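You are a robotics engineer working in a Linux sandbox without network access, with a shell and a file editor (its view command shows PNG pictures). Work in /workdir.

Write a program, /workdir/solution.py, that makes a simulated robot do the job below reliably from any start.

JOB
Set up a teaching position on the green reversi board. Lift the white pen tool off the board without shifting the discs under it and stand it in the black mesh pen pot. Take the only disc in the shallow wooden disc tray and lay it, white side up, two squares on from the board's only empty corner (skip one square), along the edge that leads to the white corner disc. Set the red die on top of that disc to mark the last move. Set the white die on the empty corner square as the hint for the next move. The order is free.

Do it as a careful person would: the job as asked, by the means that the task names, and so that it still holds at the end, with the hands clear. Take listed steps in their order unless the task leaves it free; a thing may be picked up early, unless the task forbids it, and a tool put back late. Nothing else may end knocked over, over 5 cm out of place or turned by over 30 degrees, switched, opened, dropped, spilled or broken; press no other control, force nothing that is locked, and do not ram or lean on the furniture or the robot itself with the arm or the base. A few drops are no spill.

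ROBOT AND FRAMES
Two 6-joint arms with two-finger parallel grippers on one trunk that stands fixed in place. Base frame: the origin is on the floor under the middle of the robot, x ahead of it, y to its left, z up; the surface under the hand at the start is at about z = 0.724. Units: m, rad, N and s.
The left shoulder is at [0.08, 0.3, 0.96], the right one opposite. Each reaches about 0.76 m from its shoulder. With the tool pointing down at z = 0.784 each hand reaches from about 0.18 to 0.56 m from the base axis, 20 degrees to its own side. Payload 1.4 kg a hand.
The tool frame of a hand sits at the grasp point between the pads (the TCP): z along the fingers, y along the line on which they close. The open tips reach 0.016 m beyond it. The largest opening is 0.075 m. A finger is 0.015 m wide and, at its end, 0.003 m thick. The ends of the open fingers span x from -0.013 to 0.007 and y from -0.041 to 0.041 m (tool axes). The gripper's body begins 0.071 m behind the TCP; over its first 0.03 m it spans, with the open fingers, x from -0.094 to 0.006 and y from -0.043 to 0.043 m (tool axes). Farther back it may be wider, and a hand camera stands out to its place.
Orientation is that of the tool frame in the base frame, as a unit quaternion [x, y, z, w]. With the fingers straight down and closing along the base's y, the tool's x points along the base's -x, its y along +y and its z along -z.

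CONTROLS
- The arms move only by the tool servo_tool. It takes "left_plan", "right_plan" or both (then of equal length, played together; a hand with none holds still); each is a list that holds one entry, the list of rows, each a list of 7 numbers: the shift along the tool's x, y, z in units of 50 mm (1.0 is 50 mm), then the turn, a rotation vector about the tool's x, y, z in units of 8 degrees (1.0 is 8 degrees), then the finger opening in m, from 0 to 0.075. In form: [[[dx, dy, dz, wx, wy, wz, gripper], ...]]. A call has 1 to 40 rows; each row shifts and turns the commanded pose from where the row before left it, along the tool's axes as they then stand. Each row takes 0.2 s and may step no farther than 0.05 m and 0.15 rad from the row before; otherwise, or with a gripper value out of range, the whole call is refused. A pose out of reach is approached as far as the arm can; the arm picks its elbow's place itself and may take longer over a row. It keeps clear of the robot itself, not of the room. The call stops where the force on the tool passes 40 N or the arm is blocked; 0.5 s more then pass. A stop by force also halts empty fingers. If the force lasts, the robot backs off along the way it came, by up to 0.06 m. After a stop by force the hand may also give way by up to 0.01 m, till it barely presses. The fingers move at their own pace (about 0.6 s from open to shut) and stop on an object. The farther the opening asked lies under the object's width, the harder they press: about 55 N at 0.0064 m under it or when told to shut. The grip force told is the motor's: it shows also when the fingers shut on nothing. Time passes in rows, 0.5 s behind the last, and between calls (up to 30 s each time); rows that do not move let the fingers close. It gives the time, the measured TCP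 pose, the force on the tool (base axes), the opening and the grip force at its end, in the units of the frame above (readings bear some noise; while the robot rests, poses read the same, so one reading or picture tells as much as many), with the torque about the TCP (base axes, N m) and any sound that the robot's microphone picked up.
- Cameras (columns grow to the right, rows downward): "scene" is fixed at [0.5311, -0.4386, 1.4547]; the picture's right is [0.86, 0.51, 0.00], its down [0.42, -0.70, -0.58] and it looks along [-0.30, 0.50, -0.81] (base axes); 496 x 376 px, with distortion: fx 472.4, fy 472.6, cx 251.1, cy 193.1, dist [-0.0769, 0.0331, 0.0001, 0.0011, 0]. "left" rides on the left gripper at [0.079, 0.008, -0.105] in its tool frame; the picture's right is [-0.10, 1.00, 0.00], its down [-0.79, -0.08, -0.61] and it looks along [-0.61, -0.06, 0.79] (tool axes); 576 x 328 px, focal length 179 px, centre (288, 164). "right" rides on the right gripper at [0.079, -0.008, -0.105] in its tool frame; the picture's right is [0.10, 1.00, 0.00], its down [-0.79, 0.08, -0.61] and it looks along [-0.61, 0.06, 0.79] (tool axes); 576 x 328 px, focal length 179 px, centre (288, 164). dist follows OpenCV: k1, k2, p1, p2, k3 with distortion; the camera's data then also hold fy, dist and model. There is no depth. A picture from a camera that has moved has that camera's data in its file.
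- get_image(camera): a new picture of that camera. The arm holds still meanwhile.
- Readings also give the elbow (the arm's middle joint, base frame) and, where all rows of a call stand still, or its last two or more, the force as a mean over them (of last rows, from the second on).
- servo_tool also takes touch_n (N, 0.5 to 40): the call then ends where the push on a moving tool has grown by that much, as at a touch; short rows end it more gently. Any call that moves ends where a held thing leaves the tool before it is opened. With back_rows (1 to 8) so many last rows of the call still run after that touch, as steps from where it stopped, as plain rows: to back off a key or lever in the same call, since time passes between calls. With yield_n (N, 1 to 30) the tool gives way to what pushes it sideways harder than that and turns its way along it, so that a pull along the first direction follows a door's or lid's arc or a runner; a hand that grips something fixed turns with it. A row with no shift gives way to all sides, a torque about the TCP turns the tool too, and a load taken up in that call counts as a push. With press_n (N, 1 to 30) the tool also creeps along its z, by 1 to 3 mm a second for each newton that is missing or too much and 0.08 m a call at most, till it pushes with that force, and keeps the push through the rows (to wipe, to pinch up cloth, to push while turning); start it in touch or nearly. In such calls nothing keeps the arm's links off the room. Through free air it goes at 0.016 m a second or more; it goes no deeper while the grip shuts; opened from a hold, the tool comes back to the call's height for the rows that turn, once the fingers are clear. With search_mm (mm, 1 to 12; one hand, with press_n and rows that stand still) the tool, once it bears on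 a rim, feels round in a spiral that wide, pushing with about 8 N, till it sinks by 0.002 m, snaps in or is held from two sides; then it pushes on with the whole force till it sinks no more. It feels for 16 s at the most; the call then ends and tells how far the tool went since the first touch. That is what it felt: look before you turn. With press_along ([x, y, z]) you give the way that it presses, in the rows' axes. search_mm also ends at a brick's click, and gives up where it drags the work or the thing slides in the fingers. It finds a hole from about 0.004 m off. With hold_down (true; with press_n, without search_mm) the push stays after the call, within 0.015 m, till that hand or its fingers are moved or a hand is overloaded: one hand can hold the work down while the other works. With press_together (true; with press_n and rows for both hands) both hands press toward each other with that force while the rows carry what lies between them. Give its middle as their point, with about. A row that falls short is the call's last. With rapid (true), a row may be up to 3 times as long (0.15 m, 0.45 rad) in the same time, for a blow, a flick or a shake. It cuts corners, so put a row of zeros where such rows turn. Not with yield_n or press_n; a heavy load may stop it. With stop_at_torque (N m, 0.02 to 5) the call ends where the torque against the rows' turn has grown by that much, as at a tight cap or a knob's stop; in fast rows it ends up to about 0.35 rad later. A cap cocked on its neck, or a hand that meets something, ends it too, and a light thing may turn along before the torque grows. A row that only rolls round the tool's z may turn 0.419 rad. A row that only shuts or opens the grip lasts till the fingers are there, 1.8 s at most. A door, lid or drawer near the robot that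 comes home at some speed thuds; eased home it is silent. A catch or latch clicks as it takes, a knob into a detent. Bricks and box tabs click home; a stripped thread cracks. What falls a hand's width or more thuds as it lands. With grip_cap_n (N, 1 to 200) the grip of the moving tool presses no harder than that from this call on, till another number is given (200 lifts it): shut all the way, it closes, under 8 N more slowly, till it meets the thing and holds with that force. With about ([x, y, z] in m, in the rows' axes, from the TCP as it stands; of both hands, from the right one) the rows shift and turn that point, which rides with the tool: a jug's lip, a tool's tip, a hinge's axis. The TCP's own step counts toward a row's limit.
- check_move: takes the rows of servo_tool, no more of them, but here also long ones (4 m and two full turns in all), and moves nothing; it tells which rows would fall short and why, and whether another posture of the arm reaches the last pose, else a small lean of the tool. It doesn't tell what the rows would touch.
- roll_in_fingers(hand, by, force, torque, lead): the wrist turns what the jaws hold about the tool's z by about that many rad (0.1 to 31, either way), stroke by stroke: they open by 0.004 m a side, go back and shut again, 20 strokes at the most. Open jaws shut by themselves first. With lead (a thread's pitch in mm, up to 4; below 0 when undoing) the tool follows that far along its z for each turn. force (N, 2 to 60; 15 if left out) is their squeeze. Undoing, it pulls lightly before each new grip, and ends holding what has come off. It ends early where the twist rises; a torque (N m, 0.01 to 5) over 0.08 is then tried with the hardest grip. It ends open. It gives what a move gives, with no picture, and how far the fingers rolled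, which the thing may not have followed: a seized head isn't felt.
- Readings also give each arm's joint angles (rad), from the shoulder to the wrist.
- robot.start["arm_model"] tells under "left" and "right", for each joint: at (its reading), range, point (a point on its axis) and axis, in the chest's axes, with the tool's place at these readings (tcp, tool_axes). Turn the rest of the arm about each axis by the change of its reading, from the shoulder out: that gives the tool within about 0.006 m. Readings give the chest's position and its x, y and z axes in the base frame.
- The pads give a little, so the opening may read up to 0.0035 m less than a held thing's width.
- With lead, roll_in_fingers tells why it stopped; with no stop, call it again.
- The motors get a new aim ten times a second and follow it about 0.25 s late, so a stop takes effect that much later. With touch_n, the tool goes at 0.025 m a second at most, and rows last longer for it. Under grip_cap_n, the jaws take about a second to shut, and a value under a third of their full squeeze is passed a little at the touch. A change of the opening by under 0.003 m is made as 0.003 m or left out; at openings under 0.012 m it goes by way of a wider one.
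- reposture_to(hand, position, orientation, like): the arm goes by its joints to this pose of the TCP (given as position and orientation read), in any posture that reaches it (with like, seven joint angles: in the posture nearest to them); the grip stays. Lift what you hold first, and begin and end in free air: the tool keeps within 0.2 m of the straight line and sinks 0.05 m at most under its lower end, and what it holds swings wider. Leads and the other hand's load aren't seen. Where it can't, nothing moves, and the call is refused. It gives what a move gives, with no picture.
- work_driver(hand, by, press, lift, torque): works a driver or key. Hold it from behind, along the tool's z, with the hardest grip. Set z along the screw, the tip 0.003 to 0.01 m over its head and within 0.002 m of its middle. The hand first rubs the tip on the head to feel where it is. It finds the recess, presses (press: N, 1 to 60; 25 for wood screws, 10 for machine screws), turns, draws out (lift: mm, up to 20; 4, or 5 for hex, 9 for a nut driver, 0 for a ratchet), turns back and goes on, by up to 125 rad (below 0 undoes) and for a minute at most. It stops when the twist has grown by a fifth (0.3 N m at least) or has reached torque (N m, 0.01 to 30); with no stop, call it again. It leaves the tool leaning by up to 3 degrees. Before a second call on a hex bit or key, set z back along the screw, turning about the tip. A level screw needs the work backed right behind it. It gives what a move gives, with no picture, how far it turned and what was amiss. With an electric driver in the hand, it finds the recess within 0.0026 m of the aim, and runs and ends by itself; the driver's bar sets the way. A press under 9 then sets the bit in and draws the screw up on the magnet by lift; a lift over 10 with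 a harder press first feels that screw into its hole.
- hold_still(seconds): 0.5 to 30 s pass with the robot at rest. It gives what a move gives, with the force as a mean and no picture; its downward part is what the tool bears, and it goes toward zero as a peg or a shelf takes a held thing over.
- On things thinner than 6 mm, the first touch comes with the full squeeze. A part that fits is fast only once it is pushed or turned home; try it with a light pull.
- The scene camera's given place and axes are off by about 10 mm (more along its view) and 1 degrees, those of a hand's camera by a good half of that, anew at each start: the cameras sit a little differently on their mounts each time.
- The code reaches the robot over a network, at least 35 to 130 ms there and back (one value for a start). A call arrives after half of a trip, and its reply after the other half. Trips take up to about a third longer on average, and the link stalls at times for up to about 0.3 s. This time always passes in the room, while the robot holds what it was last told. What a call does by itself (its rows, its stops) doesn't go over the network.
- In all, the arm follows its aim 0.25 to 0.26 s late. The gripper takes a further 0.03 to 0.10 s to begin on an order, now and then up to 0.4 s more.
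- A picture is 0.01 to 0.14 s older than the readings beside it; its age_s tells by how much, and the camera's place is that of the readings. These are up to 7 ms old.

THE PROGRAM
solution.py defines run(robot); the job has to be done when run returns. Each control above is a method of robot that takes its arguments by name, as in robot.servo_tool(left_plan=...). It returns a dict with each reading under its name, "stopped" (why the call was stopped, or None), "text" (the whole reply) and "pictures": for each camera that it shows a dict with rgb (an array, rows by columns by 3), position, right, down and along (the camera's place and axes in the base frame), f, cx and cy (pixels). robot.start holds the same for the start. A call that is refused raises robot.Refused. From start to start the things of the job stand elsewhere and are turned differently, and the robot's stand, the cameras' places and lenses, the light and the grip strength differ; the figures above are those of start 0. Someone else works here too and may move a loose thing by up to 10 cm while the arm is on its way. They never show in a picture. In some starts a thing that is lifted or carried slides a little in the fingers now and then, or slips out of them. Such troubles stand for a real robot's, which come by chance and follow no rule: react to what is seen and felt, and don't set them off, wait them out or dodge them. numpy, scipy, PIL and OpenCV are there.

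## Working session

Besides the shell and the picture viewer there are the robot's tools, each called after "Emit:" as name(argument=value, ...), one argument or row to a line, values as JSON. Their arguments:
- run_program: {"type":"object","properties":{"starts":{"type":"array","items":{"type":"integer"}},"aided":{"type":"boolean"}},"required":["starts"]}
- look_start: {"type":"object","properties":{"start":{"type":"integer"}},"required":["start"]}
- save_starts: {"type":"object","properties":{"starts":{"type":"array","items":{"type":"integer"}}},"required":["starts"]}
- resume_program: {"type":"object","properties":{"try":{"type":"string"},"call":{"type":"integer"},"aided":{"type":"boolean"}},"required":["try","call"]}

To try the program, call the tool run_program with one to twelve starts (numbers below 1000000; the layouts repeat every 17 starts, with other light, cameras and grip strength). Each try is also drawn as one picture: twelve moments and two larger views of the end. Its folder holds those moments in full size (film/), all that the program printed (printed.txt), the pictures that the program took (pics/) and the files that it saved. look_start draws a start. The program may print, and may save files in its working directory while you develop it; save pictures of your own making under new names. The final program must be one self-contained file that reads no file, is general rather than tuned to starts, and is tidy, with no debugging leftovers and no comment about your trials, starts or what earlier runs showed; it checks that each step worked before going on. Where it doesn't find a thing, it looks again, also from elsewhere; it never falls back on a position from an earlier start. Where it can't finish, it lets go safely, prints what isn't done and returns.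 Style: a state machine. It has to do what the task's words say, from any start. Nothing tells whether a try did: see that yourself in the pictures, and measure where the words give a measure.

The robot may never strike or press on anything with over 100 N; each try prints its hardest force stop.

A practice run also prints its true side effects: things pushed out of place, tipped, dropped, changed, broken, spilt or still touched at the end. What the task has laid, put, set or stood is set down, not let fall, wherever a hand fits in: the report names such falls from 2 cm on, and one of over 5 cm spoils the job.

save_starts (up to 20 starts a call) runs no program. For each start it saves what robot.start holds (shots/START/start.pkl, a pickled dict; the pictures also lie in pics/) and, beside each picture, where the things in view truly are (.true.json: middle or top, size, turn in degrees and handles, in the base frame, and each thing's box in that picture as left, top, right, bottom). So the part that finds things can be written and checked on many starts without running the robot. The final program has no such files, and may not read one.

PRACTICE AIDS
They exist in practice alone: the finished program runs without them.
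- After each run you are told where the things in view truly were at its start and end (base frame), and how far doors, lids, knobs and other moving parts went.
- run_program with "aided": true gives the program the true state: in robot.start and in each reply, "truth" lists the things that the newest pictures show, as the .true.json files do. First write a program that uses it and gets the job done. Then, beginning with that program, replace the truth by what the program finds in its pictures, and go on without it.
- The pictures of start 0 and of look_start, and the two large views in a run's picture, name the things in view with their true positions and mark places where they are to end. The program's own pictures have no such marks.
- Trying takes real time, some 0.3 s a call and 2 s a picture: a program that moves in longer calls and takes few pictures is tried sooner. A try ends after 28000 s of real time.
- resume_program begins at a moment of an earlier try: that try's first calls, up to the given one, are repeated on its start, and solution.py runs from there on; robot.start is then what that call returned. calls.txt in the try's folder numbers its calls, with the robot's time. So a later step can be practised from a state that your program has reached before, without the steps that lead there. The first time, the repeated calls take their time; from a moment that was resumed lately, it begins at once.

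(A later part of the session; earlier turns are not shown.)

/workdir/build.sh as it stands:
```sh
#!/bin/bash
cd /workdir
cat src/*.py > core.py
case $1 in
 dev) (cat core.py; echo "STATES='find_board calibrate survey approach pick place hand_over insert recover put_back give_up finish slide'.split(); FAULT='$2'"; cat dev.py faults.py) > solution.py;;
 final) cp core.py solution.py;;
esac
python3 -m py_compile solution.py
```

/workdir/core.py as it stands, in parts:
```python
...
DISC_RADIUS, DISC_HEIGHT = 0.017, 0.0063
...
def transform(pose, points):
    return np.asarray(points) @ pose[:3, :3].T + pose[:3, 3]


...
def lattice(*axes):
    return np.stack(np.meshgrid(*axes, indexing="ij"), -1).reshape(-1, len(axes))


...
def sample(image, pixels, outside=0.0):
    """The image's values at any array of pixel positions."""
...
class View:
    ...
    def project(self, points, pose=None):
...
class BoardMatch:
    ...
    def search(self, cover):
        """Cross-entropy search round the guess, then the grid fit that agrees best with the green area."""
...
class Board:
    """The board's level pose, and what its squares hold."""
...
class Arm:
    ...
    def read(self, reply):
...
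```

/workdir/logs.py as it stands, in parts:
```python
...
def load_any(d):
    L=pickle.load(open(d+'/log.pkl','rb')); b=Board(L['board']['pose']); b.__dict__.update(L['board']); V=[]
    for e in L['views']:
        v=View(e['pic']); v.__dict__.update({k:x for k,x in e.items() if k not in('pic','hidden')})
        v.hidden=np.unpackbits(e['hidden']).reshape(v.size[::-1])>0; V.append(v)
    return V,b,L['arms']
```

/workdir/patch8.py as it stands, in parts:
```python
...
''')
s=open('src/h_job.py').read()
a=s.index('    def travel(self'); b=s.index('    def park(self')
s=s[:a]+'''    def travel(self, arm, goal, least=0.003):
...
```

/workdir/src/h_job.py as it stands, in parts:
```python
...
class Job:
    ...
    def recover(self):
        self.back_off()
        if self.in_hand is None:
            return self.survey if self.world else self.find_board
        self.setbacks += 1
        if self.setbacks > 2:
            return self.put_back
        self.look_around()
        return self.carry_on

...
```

View /workdir/v/m.png

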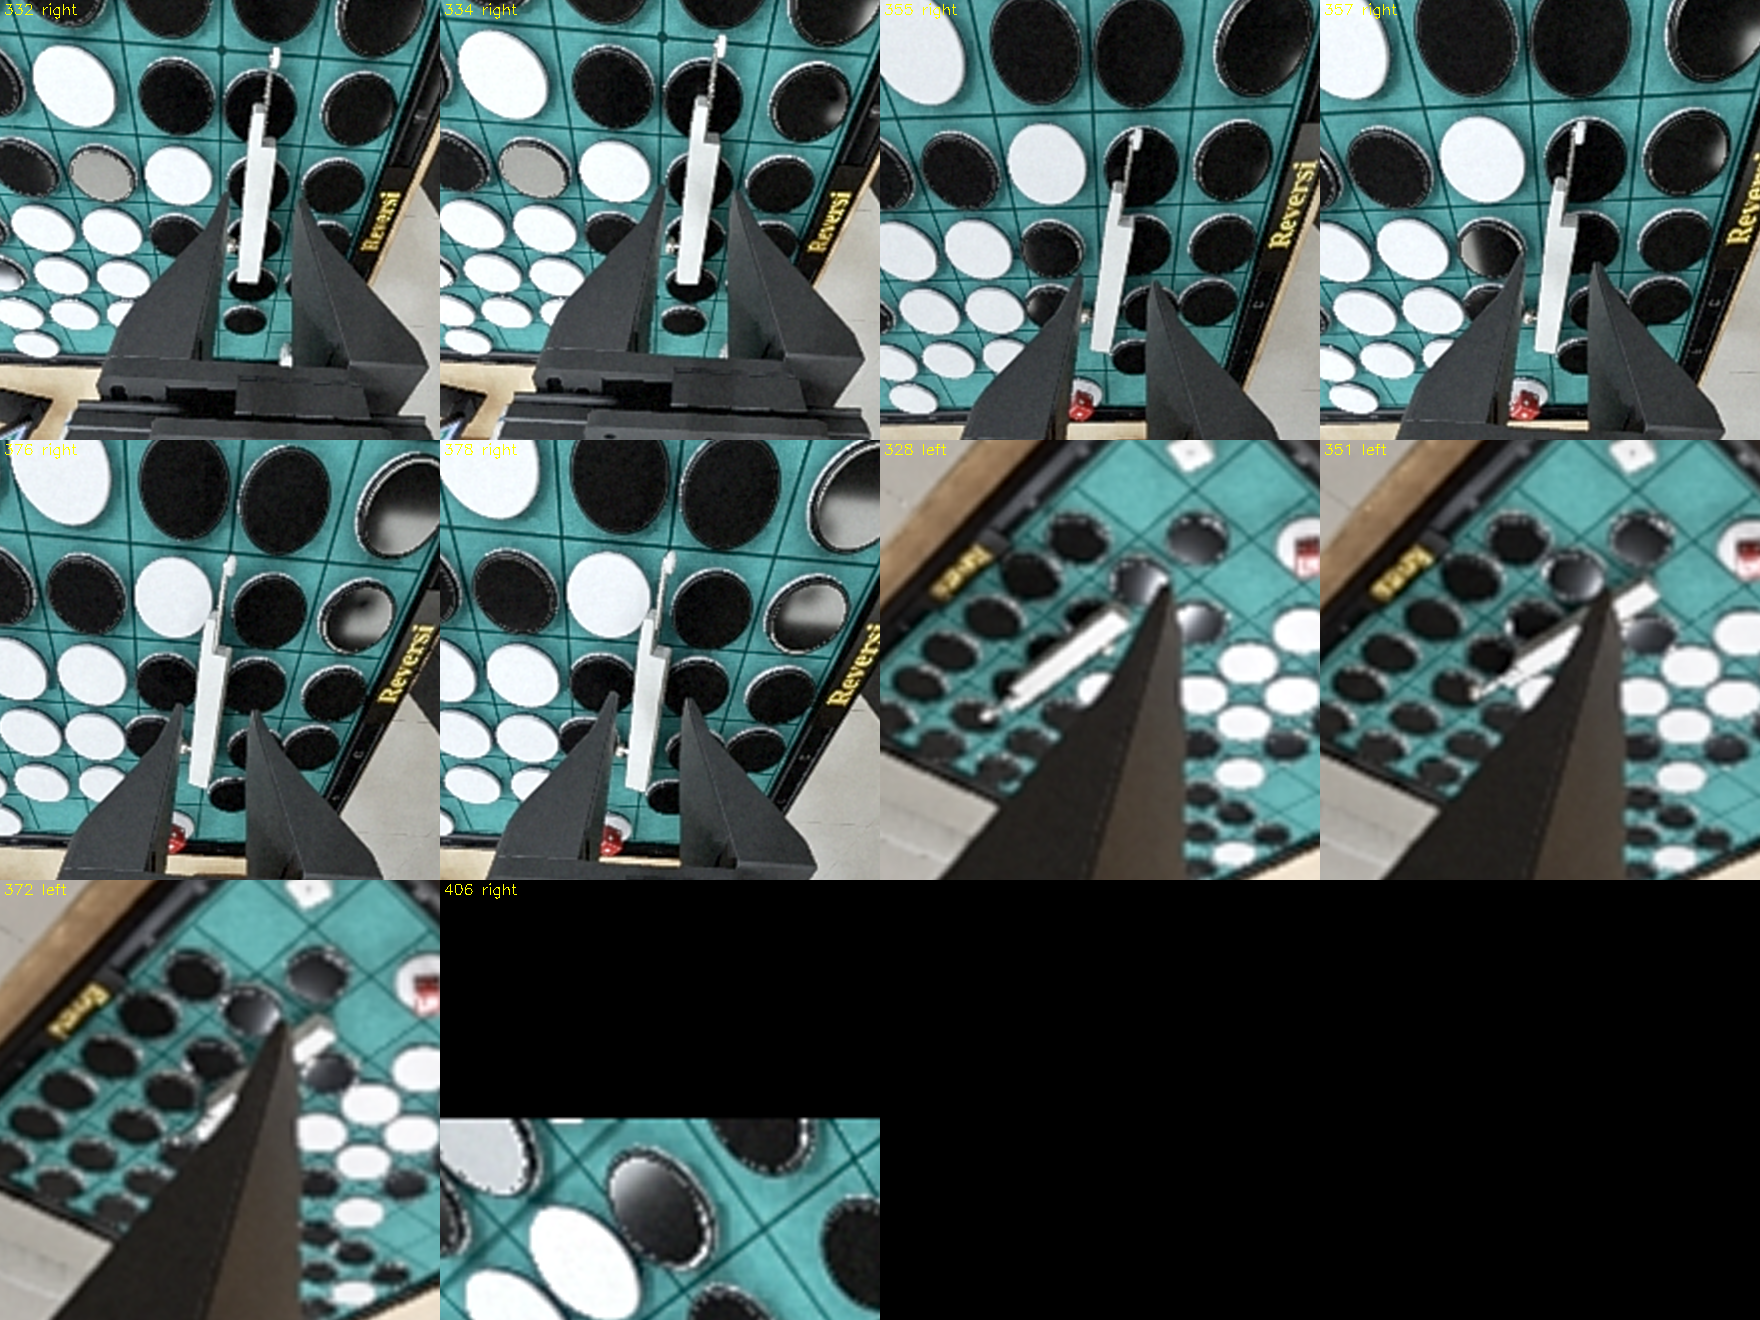

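```bash
cd /workdir && cat > an74.py <<'E'
import re,glob,numpy as np
num=lambda s:[float(x) for x in re.findall(r'-?\d+\.?\d*',s)]
rows=[]
for f in sorted(glob.glob('runs/0*/trace.txt')):
    L=open(f).read().split('\n')
    for i,l in enumerate(L):
        if l.startswith('== pick pen'):
            try:
                look=[x for x in L[max(0,i-4):i] if 'true in tool' in x][-1]
                mv=[x for x in L[max(0,i-5):i] if 'rows to' in x][-1]
            except IndexError: continue
            tt=num(re.search(r'true in tool \[(.*?)\]',look).group(1)); p0=num(re.search(r'rows to \[(.*?)\]',mv).group(1))
            j=i+1; last=None; op=None
            while j<len(L) and not L[j].startswith('=='):
                if 'rows to' in L[j]:
                    o=float(L[j].split('open')[1])
                    if o>20: last=L[j]
                    else: op=o
                j+=1
            if last is None: continue
            p1=num(re.search(r'rows to \[(.*?)\]',last).group(1)); F=num(re.search(r'F \[(.*?)\]',last).group(1))
            k=j; 
            while k<len(L) and not L[k].startswith(('== insert','== survey')): k+=1
            slip=[x for x in L[i:k] if x.startswith('Trouble') and ('left the tool' in x or "isn't in the" in x)]
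            rows.append((f.split('/')[1],tt[2]-(p0[2]-p1[2]),tt[0],tt[1],op,F[2],slip[0][9:30] if slip else ''))
z=np.array([r[1] for r in rows]); s=np.array([bool(r[-1]) for r in rows])
print(len(rows),s.sum())
for r in rows:
    if r[-1]: print(r)
print('no slip z',np.percentile(z[~s],[0,10,25,50,75,90,100]).round(1))
import collections
g=collections.defaultdict(list)
for r in rows: g[r[0][:3]].append((round(r[1],1),bool(r[-1])))
for k,v in g.items(): print(k,len(v),sum(x[1] for x in v),np.median([x[0] for x in v]))
E
python3 an74.py; cat runs/027_start1051/calls.txt | sed -n 145,152p
```

```text
127 11
('011_start100', 12.499999999999979, -11.3, -1.0, None, -1.8, 'the right arm stopped')
('011_start115', 12.700000000000024, -8.0, -2.0, 11.8, 0.4, 'the right arm stopped')
('012_start0', 15.699999999999932, -9.3, -2.1, 12.0, 2.1, 'the right arm stopped')
('016_start127', 18.4, -8.1, -3.6, 11.9, -1.9, 'the right arm stopped')
('023_start139', 13.899999999999956, -7.2, -4.7, None, 1.5, 'the right arm stopped')
('023_start145', 14.300000000000068, -8.8, -3.7, None, 1.1, 'the right arm stopped')
('026_start1027', 14.200000000000003, -9.2, -0.4, None, 2.2, 'stopped in row 8 (rig')
('027_start1051', 14.700000000000003, -9.1, -3.7, None, 2.1, 'stopped in row 8 (rig')
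('028_start1052', 15.700000000000067, -8.4, -3.7, None, 1.3, 'stopped in row 8 (rig')
('028_start1054', 14.999999999999979, -8.1, -2.7, 12.0, 1.4, 'stopped in row 7 (rig')
('028_start1054', 15.199999999999953, -10.2, -2.6, None, 1.9, 'stopped in row 5 (rig')
no slip z [12.9 13.8 14.4 15.1 15.5 16.1 19.9]
008 1 0 16.8
009 5 0 14.3
011 13 2 14.1
012 4 1 15.6
014 11 0 14.8
015 2 0 14.6
016 9 1 15.3
018 3 0 14.8
020 4 0 14.7
021 2 0 15.05
022 4 0 15.5
023 14 2 15.2
024 12 0 14.85
025 8 0 14.8
026 11 1 15.0
027 13 1 15.4
028 11 3 15.6
145 260.9 s servo_tool
146 262.1 s servo_tool
147 264.0 s servo_tool
148 265.0 s servo_tool
149 267.0 s servo_tool
150 268.2 s servo_tool
151 270.1 s servo_tool
152 274.1 s servo_tool
```

```bash
cd /workdir && grep -l "== slide" runs/0*/trace.txt; for f in $(grep -l "== slide" runs/0*/trace.txt | tail -3); do echo $f; grep -B3 -A22 "== slide" $f | grep -v "look left fit True$\|look scene" | cut -c1-230 | head -50; done
```

```text
runs/015_start110/trace.txt
runs/028_start1053/trace.txt
runs/015_start110/trace.txt
   [58] t130 left 2 rows to [355.8  83.5 765.5] err [ 2.2 -1.5  0.9] F [ 0.1 -0.8  2.2] open 51.4
   [59] look left fit True true in tool [ 4.9  0.3 44.3] tilt 0
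   [59] fit disc q 0.99 moved [ 0.3 -0.2  0. ]
== slide disc cpu 11 call 59
   [61] t134 left 2 rows to [356.6  84.6 753.7] err [ 2.5 -1.   2.2] F [-0.6  0.1  1.4] open 0.0
   [62] t135 left 1 rows to [353.   87.4 744.7] err [-1.5  1.2  0.3] F [-0.2 -0.7  2. ] open 0.0
   [63] t136 left 1 rows to [354.1  86.4 741.6] err [0.2 1.  3.2] F [-1.2  2.2  3.8] open 0.0
   [64] t139 left 7 rows to [362.3  91.7 741. ] err [-4.3 -5.6  2.9] F [-4.5  1.5  5.1] open 0.0
   [65] t141 left 6 rows to [367.1  96.2 775.2] err [-0.4 -2.7 -4.8] F [ 0.5  0.2 -1.9] open 0.0
== survey disc cpu 11 call 66
   [67] t146 left 14 rows to [260.8 383.8 973.8] err [-2.  -1.5  1.3] F [-2.9 -1.2 -2.1] open 50.2
   [69] t150 left 8 rows to [391.  319.3 950.1] err [ 1.1  0.2 -2.5] F [-4.6 -0.1 -1.9] open 50.2
   [71] t152 left 7 rows to [417.8 166.6 950.3] err [-0.3 -2.8 -1.9] F [-4.2  1.5 -1.4] open 50.2
   [73] t155 left 7 rows to [292.9 107.  956. ] err [2.4 1.4 3.9] F [ 3.6 -0.6 -0.2] open 50.2
   [74] recognise 4 tray e[-0.1  0.6  0. ] pot e[-2.1  2.   0. ] bottle [590.4 153.3 712.4] red die e[ 0.8 -0.7  0. ] pen e[-2.6  1.1  0.3] disc e[-0.1  0.5  0.5] white die e[ 0.7 -0.1  0. ] end 0.07 off [167.9, 185.7, 285.9]
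== approach white die cpu 13 call 74
   [75] t160 left 13 rows to [487.5 188.5 774.4] err [-0.5  4.6 -0.4] F [-3.3  2.2  1.1] open 50.2
   [77] look left fit False true in tool [20.8 -8.2 50. ] tilt 0
   [77] fit white die q 0.97 moved [ 0.5 -0.4 -6.6]
   [78] t164 left 2 rows to [488.4 187.1 757.6] err [-0.9  0.  -1.1] F [ 0.2 -0.7  1.6] open 32.2
   [79] look left fit False true in tool [12.3 -3.9 36. ] tilt 0
   [79] fit white die q 0.94 moved [1.2 0.8 6.1]
runs/028_start1053/trace.txt
   [59] t142 left 2 rows to [376.   44.7 783.7] err [ 1.2 -0.3  0.7] F [-0.2  1.3  1.6] open 50.2
   [60] look left fit False true in tool [ 2.3 -1.7 44.1] tilt 0
   [60] fit disc q 1.00 moved [-0.3 -0.3  0. ]
== slide disc cpu 13 call 60
   [62] t146 left 2 rows to [374.7  43.8 771.7] err [ 0.5 -0.5  1.9] F [-0.1  0.3  1. ] open 0.0
   [63] t148 left 1 rows to [371.5  46.3 760.5] err [-3.   1.8 -2.3] F [-0.3  0.9  1.2] open 0.0
   [64] t149 left 1 rows to [372.4  45.9 760.2] err [-2.   1.4  3.4] F [-0.9 -0.2  2. ] open 0.0
   [65] t152 left 10 rows to [395.9  58.7 759.9] err [ 2.8 -4.4  3.3] F [-2.5  0.   3.9] open 0.0
   [66] t154 left 5 rows to [394.7  66.8 791.4] err [ 0.8  2.7 -6.9] F [ 0.1 -0.9 -1.7] open 0.0
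== survey disc cpu 13 call 67
   [68] t159 left 15 rows to [263.1 384.3 988.6] err [ 0.3 -1.4 -2.3] F [ 1.4 -0.9 -0.7] open 50.2
   [69] t162 left 7 rows to [391.9 319.1 969.1] err [ 1.9  0.1 -1.8] F [-3.8  0.2 -1.8] open 50.2
   [71] t164 left 8 rows to [444.6 158.5 972.2] err [-1.6 -0.5  1.6] F [-5.6  2.3 -2.5] open 50.2
   [73] t167 left 10 rows to [291.9 106.2 972.9] err [1.8 0.2 2.4] F [ 1.4 -0.1  1.5] open 50.2
   [74] look left fit False
   [75] t171 left 11 rows to [263.8 385.4 988. ] err [ 0.3  1.4 -2.7] F [-2.8 -1.4 -1.5] open 50.2
   [76] t175 right 18 rows to [300.5  31.2 969.7] err [-0.9 -1.7 -1.4] F [-3.3 -4.4 -2.2] open 49.9
   [77] look right fit True
   [77] recognise 4 tray e[-0.1  1.2  0. ] pot e[-2.3  1.   0. ] bottle [607.9 124.5 730.7] red die e[ 1.5 -0.   0. ] pen e[-2.8  0.4  0.3] disc e[0.2 0.1 0.5] white die e[1.  0.1 0. ] end 0.00 off [165.4, 160.3, 163.4]
== approach white die cpu 15 call 77
   [78] t183 right 18 rows to [ 264.3 -383.8  990.3] err [ 1.2  0.5 -0.5] F [-3.6  2.1 -1.1] open 49.9
   [79] t188 left 19 rows to [513.1 -10.  794. ] err [-2.  -1.4  2.9] F [-4.7  2.6  1.5] open 50.2
   [81] look left fit True true in tool [18.3 -1.2 52.2] tilt 0
   [81] fit white die q 0.97 moved [ 0.1 -0.3  7.9]
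```

```bash
cd /workdir && cat > an75.py <<'E'
from logs import *
def offsets(board, views):
    """For each square, where its disc lies off the middle."""
    spots = lattice(*[np.arange(-0.015, 0.0151, 0.001)] * 2, [0])
    patch = lattice(*[np.arange(-0.032, 0.0321, 0.001)] * 2, [DISC_HEIGHT / 2])
    disc = np.float32(np.linalg.norm(lattice(*[range(-17, 18)] * 2), axis=1) < 17.5).reshape(35, 35)
    out={}
    for k in np.flatnonzero(board.empty < 0):
        points = transform(board.pose, Board.CELLS[k] + patch)
        felt, seen = sum(sample(np.dstack([view.green, 1 + 0 * view.green]) * ~view.hidden[..., None], view.project(points)) for view in views).T
        match = cv2.matchTemplate(np.float32((felt + 0.02) / (seen + 0.1)).reshape(65, 65), disc, cv2.TM_CCORR).ravel() / disc.sum()
        j=np.argmin(match + 3 * np.linalg.norm(spots, axis=1))
        out[k]=(spots[j][:2]*1e3, match[len(match)//2]-match[j], seen.min())
    return out
if __name__=='__main__':
    V,b,A=load_any('runs/028_start1054')
    for calls in ((406,408,410),(419,421,423),(437,439,441),(408,),(410,)):
        o=offsets(b,[v for v in V if v.call in calls])
        print(calls,[(k,x[0],round(float(x[1]),2),round(float(x[2]),1)) for k,x in o.items() if np.linalg.norm(x[0])>4.5])
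    for d in sorted(glob.glob('runs/027_*')):
        V,b,A=load_any(d)
        c=[v for v in V if v.state=='calibrate' and v.camera=='right' and v.fitted]
        o=offsets(b,c[:3]); n=np.array([np.linalg.norm(x[0]) for x in o.values()])
        last=[v for v in V if v.state=='survey'][-4:]
        o2=offsets(b,last); n2=np.array([np.linalg.norm(x[0]) for x in o2.values()])
        print(d,len(o),np.sort(n)[-5:],list(o)[n.argmax()],np.sort(n2)[-5:],list(o2)[n2.argmax()])
E
python3 an75.py
```

```text
(406, 408, 410) [(np.int64(12), array([-4., -4.]), 0.13, 1.0), (np.int64(13), array([-10.,   1.]), 0.26, 1.0), (np.int64(20), array([5., 1.]), 0.12, 2.0), (np.int64(21), array([15., -2.]), 0.42, 3.0), (np.int64(29), array([7., 0.]), 0.11, 2.0), (np.int64(30), array([5., 1.]), 0.12, 2.0), (np.int64(33), array([-5., -3.]), 0.13, 2.0), (np.int64(38), array([5., 3.]), 0.15, 2.0), (np.int64(46), array([5., 5.]), 0.17, 2.0), (np.int64(47), array([6., 6.]), 0.2, 2.0), (np.int64(49), array([-5.,  0.]), 0.07, 2.0), (np.int64(50), array([-6., -2.]), 0.12, 2.0), (np.int64(54), array([4., 3.]), 0.1, 2.0), (np.int64(56), array([-5., -1.]), 0.06, 2.0), (np.int64(61), array([6., 1.]), 0.08, 2.0), (np.int64(63), array([8., 7.]), 0.25, 2.0)]
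(419, 421, 423) [(np.int64(12), array([-4., -5.]), 0.13, 1.0), (np.int64(13), array([-10.,   1.]), 0.26, 1.0), (np.int64(20), array([6., 1.]), 0.13, 2.0), (np.int64(21), array([15., -2.]), 0.43, 3.0), (np.int64(29), array([7., 1.]), 0.11, 2.0), (np.int64(30), array([5., 1.]), 0.12, 2.0), (np.int64(33), array([-5., -3.]), 0.13, 2.0), (np.int64(38), array([5., 3.]), 0.15, 2.0), (np.int64(46), array([5., 5.]), 0.18, 2.0), (np.int64(47), array([6., 6.]), 0.21, 2.0), (np.int64(49), array([-6.,  0.]), 0.09, 2.0), (np.int64(50), array([-6., -2.]), 0.13, 2.0), (np.int64(54), array([4., 3.]), 0.1, 2.0), (np.int64(61), array([5., 0.]), 0.08, 2.0), (np.int64(63), array([8., 7.]), 0.25, 2.0)]
(437, 439, 441) [(np.int64(10), array([3., 4.]), 0.09, 2.0), (np.int64(11), array([0., 5.]), 0.06, 2.0), (np.int64(12), array([-4., -3.]), 0.1, 2.0), (np.int64(13), array([-10.,   3.]), 0.29, 2.0), (np.int64(19), array([ 4., -3.]), 0.11, 2.0), (np.int64(20), array([6., 3.]), 0.17, 2.0), (np.int64(21), array([15., -1.]), 0.44, 2.0), (np.int64(29), array([ 7., -2.]), 0.1, 2.0), (np.int64(30), array([ 5., -1.]), 0.11, 2.0), (np.int64(38), array([5., 1.]), 0.11, 2.0), (np.int64(40), array([-3., -5.]), 0.1, 1.0), (np.int64(46), array([5., 2.]), 0.11, 2.0), (np.int64(47), array([6., 3.]), 0.17, 2.0), (np.int64(49), array([-4.,  4.]), 0.08, 2.0), (np.int64(50), array([-6., -1.]), 0.11, 2.0), (np.int64(61), array([7., 1.]), 0.1, 2.0), (np.int64(63), array([8., 3.]), 0.21, 1.0)]
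(408,) [(np.int64(12), array([-3., -4.]), 0.11, 1.0), (np.int64(13), array([-11.,   2.]), 0.23, 1.0), (np.int64(20), array([5., 1.]), 0.08, 1.0), (np.int64(21), array([15., -1.]), 0.4, 1.0), (np.int64(29), array([7., 1.]), 0.11, 0.0), (np.int64(30), array([5., 2.]), 0.11, 0.0), (np.int64(33), array([-4., -3.]), 0.11, 1.0), (np.int64(46), array([6., 5.]), 0.15, 0.0), (np.int64(49), array([-5.,  1.]), 0.05, 1.0), (np.int64(50), array([-7., -1.]), 0.12, 0.2), (np.int64(54), array([4., 4.]), 0.1, 0.0), (np.int64(61), array([7., 1.]), 0.12, 0.0), (np.int64(63), array([8., 8.]), 0.24, 0.0)]
(410,) [(np.int64(12), array([-5., -5.]), 0.17, 0.0), (np.int64(13), array([-10.,   1.]), 0.27, 0.0), (np.int64(20), array([5., 1.]), 0.13, 1.0), (np.int64(21), array([14., -2.]), 0.41, 1.0), (np.int64(29), array([7., 1.]), 0.11, 1.0), (np.int64(33), array([-5., -4.]), 0.14, 1.0), (np.int64(38), array([5., 4.]), 0.15, 1.0), (np.int64(46), array([5., 6.]), 0.18, 1.0), (np.int64(47), array([6., 7.]), 0.18, 1.0), (np.int64(49), array([-5.,  0.]), 0.08, 1.0), (np.int64(50), array([-7., -2.]), 0.12, 1.0), (np.int64(54), array([4., 4.]), 0.11, 1.0), (np.int64(56), array([-5., -1.]), 0.06, 1.0), (np.int64(58), array([ 1., -8.]), 0.14, 0.0), (np.int64(61), array([6., 0.]), 0.06, 1.0), (np.int64(63), array([8., 8.]), 0.24, 1.0)]
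runs/027_start1040 50 [6.1 6.4 7.8 8.2 8.6] 63 [6.  6.1 6.4 6.4 8.5] 63
runs/027_start1041 50 [6.1 6.4 7.3 7.8 9.2] 63 [ 6.4  7.1  8.1  8.5 15.8] 56
runs/027_start1042 50 [ 6.4  6.4  7.1  9.2 10. ] 63 [ 5.8  6.1  6.4  7.2 15.3] 56
runs/027_start1043 50 [5.7 6.1 6.4 7.8 8.6] 63 [ 6.1  6.3  6.4  8.2 15. ] 56
runs/027_start1044 50 [ 5.8  6.3  6.4  7.8 10. ] 63 [ 7.   7.2  7.3  8.6 15. ] 56
runs/027_start1045 50 [ 6.1  6.4  6.4  7.8 10. ] 63 [6.3 6.4 6.4 6.4 7.2] 49
runs/027_start1046 50 [ 6.7  7.8  9.2 10.  11.4] 63 [ 5.8  6.4  8.2 10.  15. ] 56
runs/027_start1047 50 [6.4 6.4 7.3 7.8 9.2] 63 [5.8 5.8 5.8 6.  7.2] 63
runs/027_start1048 50 [ 6.1  6.4  6.7  9.2 10. ] 63 [6.  6.4 6.4 6.4 7.2] 10
runs/027_start1049 50 [ 6.4  6.7  7.1  7.8 10. ] 63 [ 6.4  6.4  6.4  7.8 15.5] 56
runs/027_start1050 50 [6.7 7.  7.8 8.2 8.6] 63 [6.4 6.4 6.7 7.1 9. ] 61
runs/027_start1051 50 [ 6.1  6.1  6.4  8.5 10. ] 63 [ 5.8  6.1  6.4  7.2 15.1] 56
```

```bash
cd /workdir && cat > patch11.py <<'E'
f='src/h_job.py'; s=open(f).read()
a="""        if self.setbacks > 2:
            return self.put_back
"""
b="""        if self.setbacks > (5 if self.carry_on == self.insert else 2):  # a pen laid aside is hard to take again
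            return self.put_back
"""
assert s.count(a)==1; open(f,'w').write(s.replace(a,b))
E
python3 patch11.py && ./build.sh final && wc -l solution.py && awk 'length>120' solution.py | wc -l; python3 -m pyflakes solution.py 2>&1 | head; grep -n "open(\|pickle\|truth\|DEV\|imwrite\|import " solution.py; python3 - <<'E'
import ast,re
s=open('/workdir/solution.py').read(); t=ast.parse(s)
names=[n.name for n in ast.walk(t) if isinstance(n,(ast.FunctionDef,ast.ClassDef))]+[n.id for n in ast.walk(t) if isinstance(n,ast.Name) and isinstance(n.ctx,ast.Store) and n.id.isupper()]
print('unused:',[n for n in set(names) if len(re.findall(r'\b'+n+r'\b',s))<2])
E
grep -n "#" solution.py
```

```text
1689 solution.py
0
python3.13: No module named pyflakes
7:import copy
8:import functools
9:import itertools
11:import cv2
12:import numpy as np
13:from scipy.optimize import minimize
14:from scipy.spatial.distance import cdist
15:from scipy.spatial.transform import Rotation
unused: []
17:# Sizes of the things, in m.
29:WORK_RADIUS = 0.68  # from the base axis
30:HOVER = 0.04  # height above a grasp at which the hand travels and looks
31:SPARE = 0.016  # opening beyond a thing's width
32:# Turn, pitch and roll of the tool in rad, and its height over the board in m.
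34:# Arm, bearing from its shoulder in rad and distance in m of the spots that are looked at.
37:BOARD_VIEWS = [None, ("left", -0.6, 0.42), ("right", 0.4, 0.42), ("left", -1.0, 0.46)]  # None: the fixed camera
38:TRIES, TROUBLES = 7, 20  # for one thing, and in all
48:# ---------------------------------------------------------------- geometry
134:# ---------------------------------------------------------------- pictures
252:# ---------------------------------------------------------------- the board
475:# ---------------------------------------------------------------- arms
477:# A finger's sections: z, x of its back and front edge, thickness.
503:    # The filter's state: the camera's mount, the joints' offsets and give, the shoulder's pose, and all else.
806:# ---------------------------------------------------------------- things
869:# ---------------------------------------------------------------- planning
1095:# ---------------------------------------------------------------- seeing
1179:        self.pencil = self.pen_end = np.zeros((0, 3))  # points, from the pot's foot
1180:        self.pen_brought_to = None  # the pot's pose at that time
1341:# ---------------------------------------------------------------- the job
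1358:            except (Trouble, LookupError, TypeError, ValueError, cv2.error) as trouble:  # also from odd pictures
1363:    # ------------------------------------------------------------ ways
1481:    # ------------------------------------------------------------ states
1673:        if self.setbacks > (5 if self.carry_on == self.insert else 2):  # a pen laid aside is hard to take again
```

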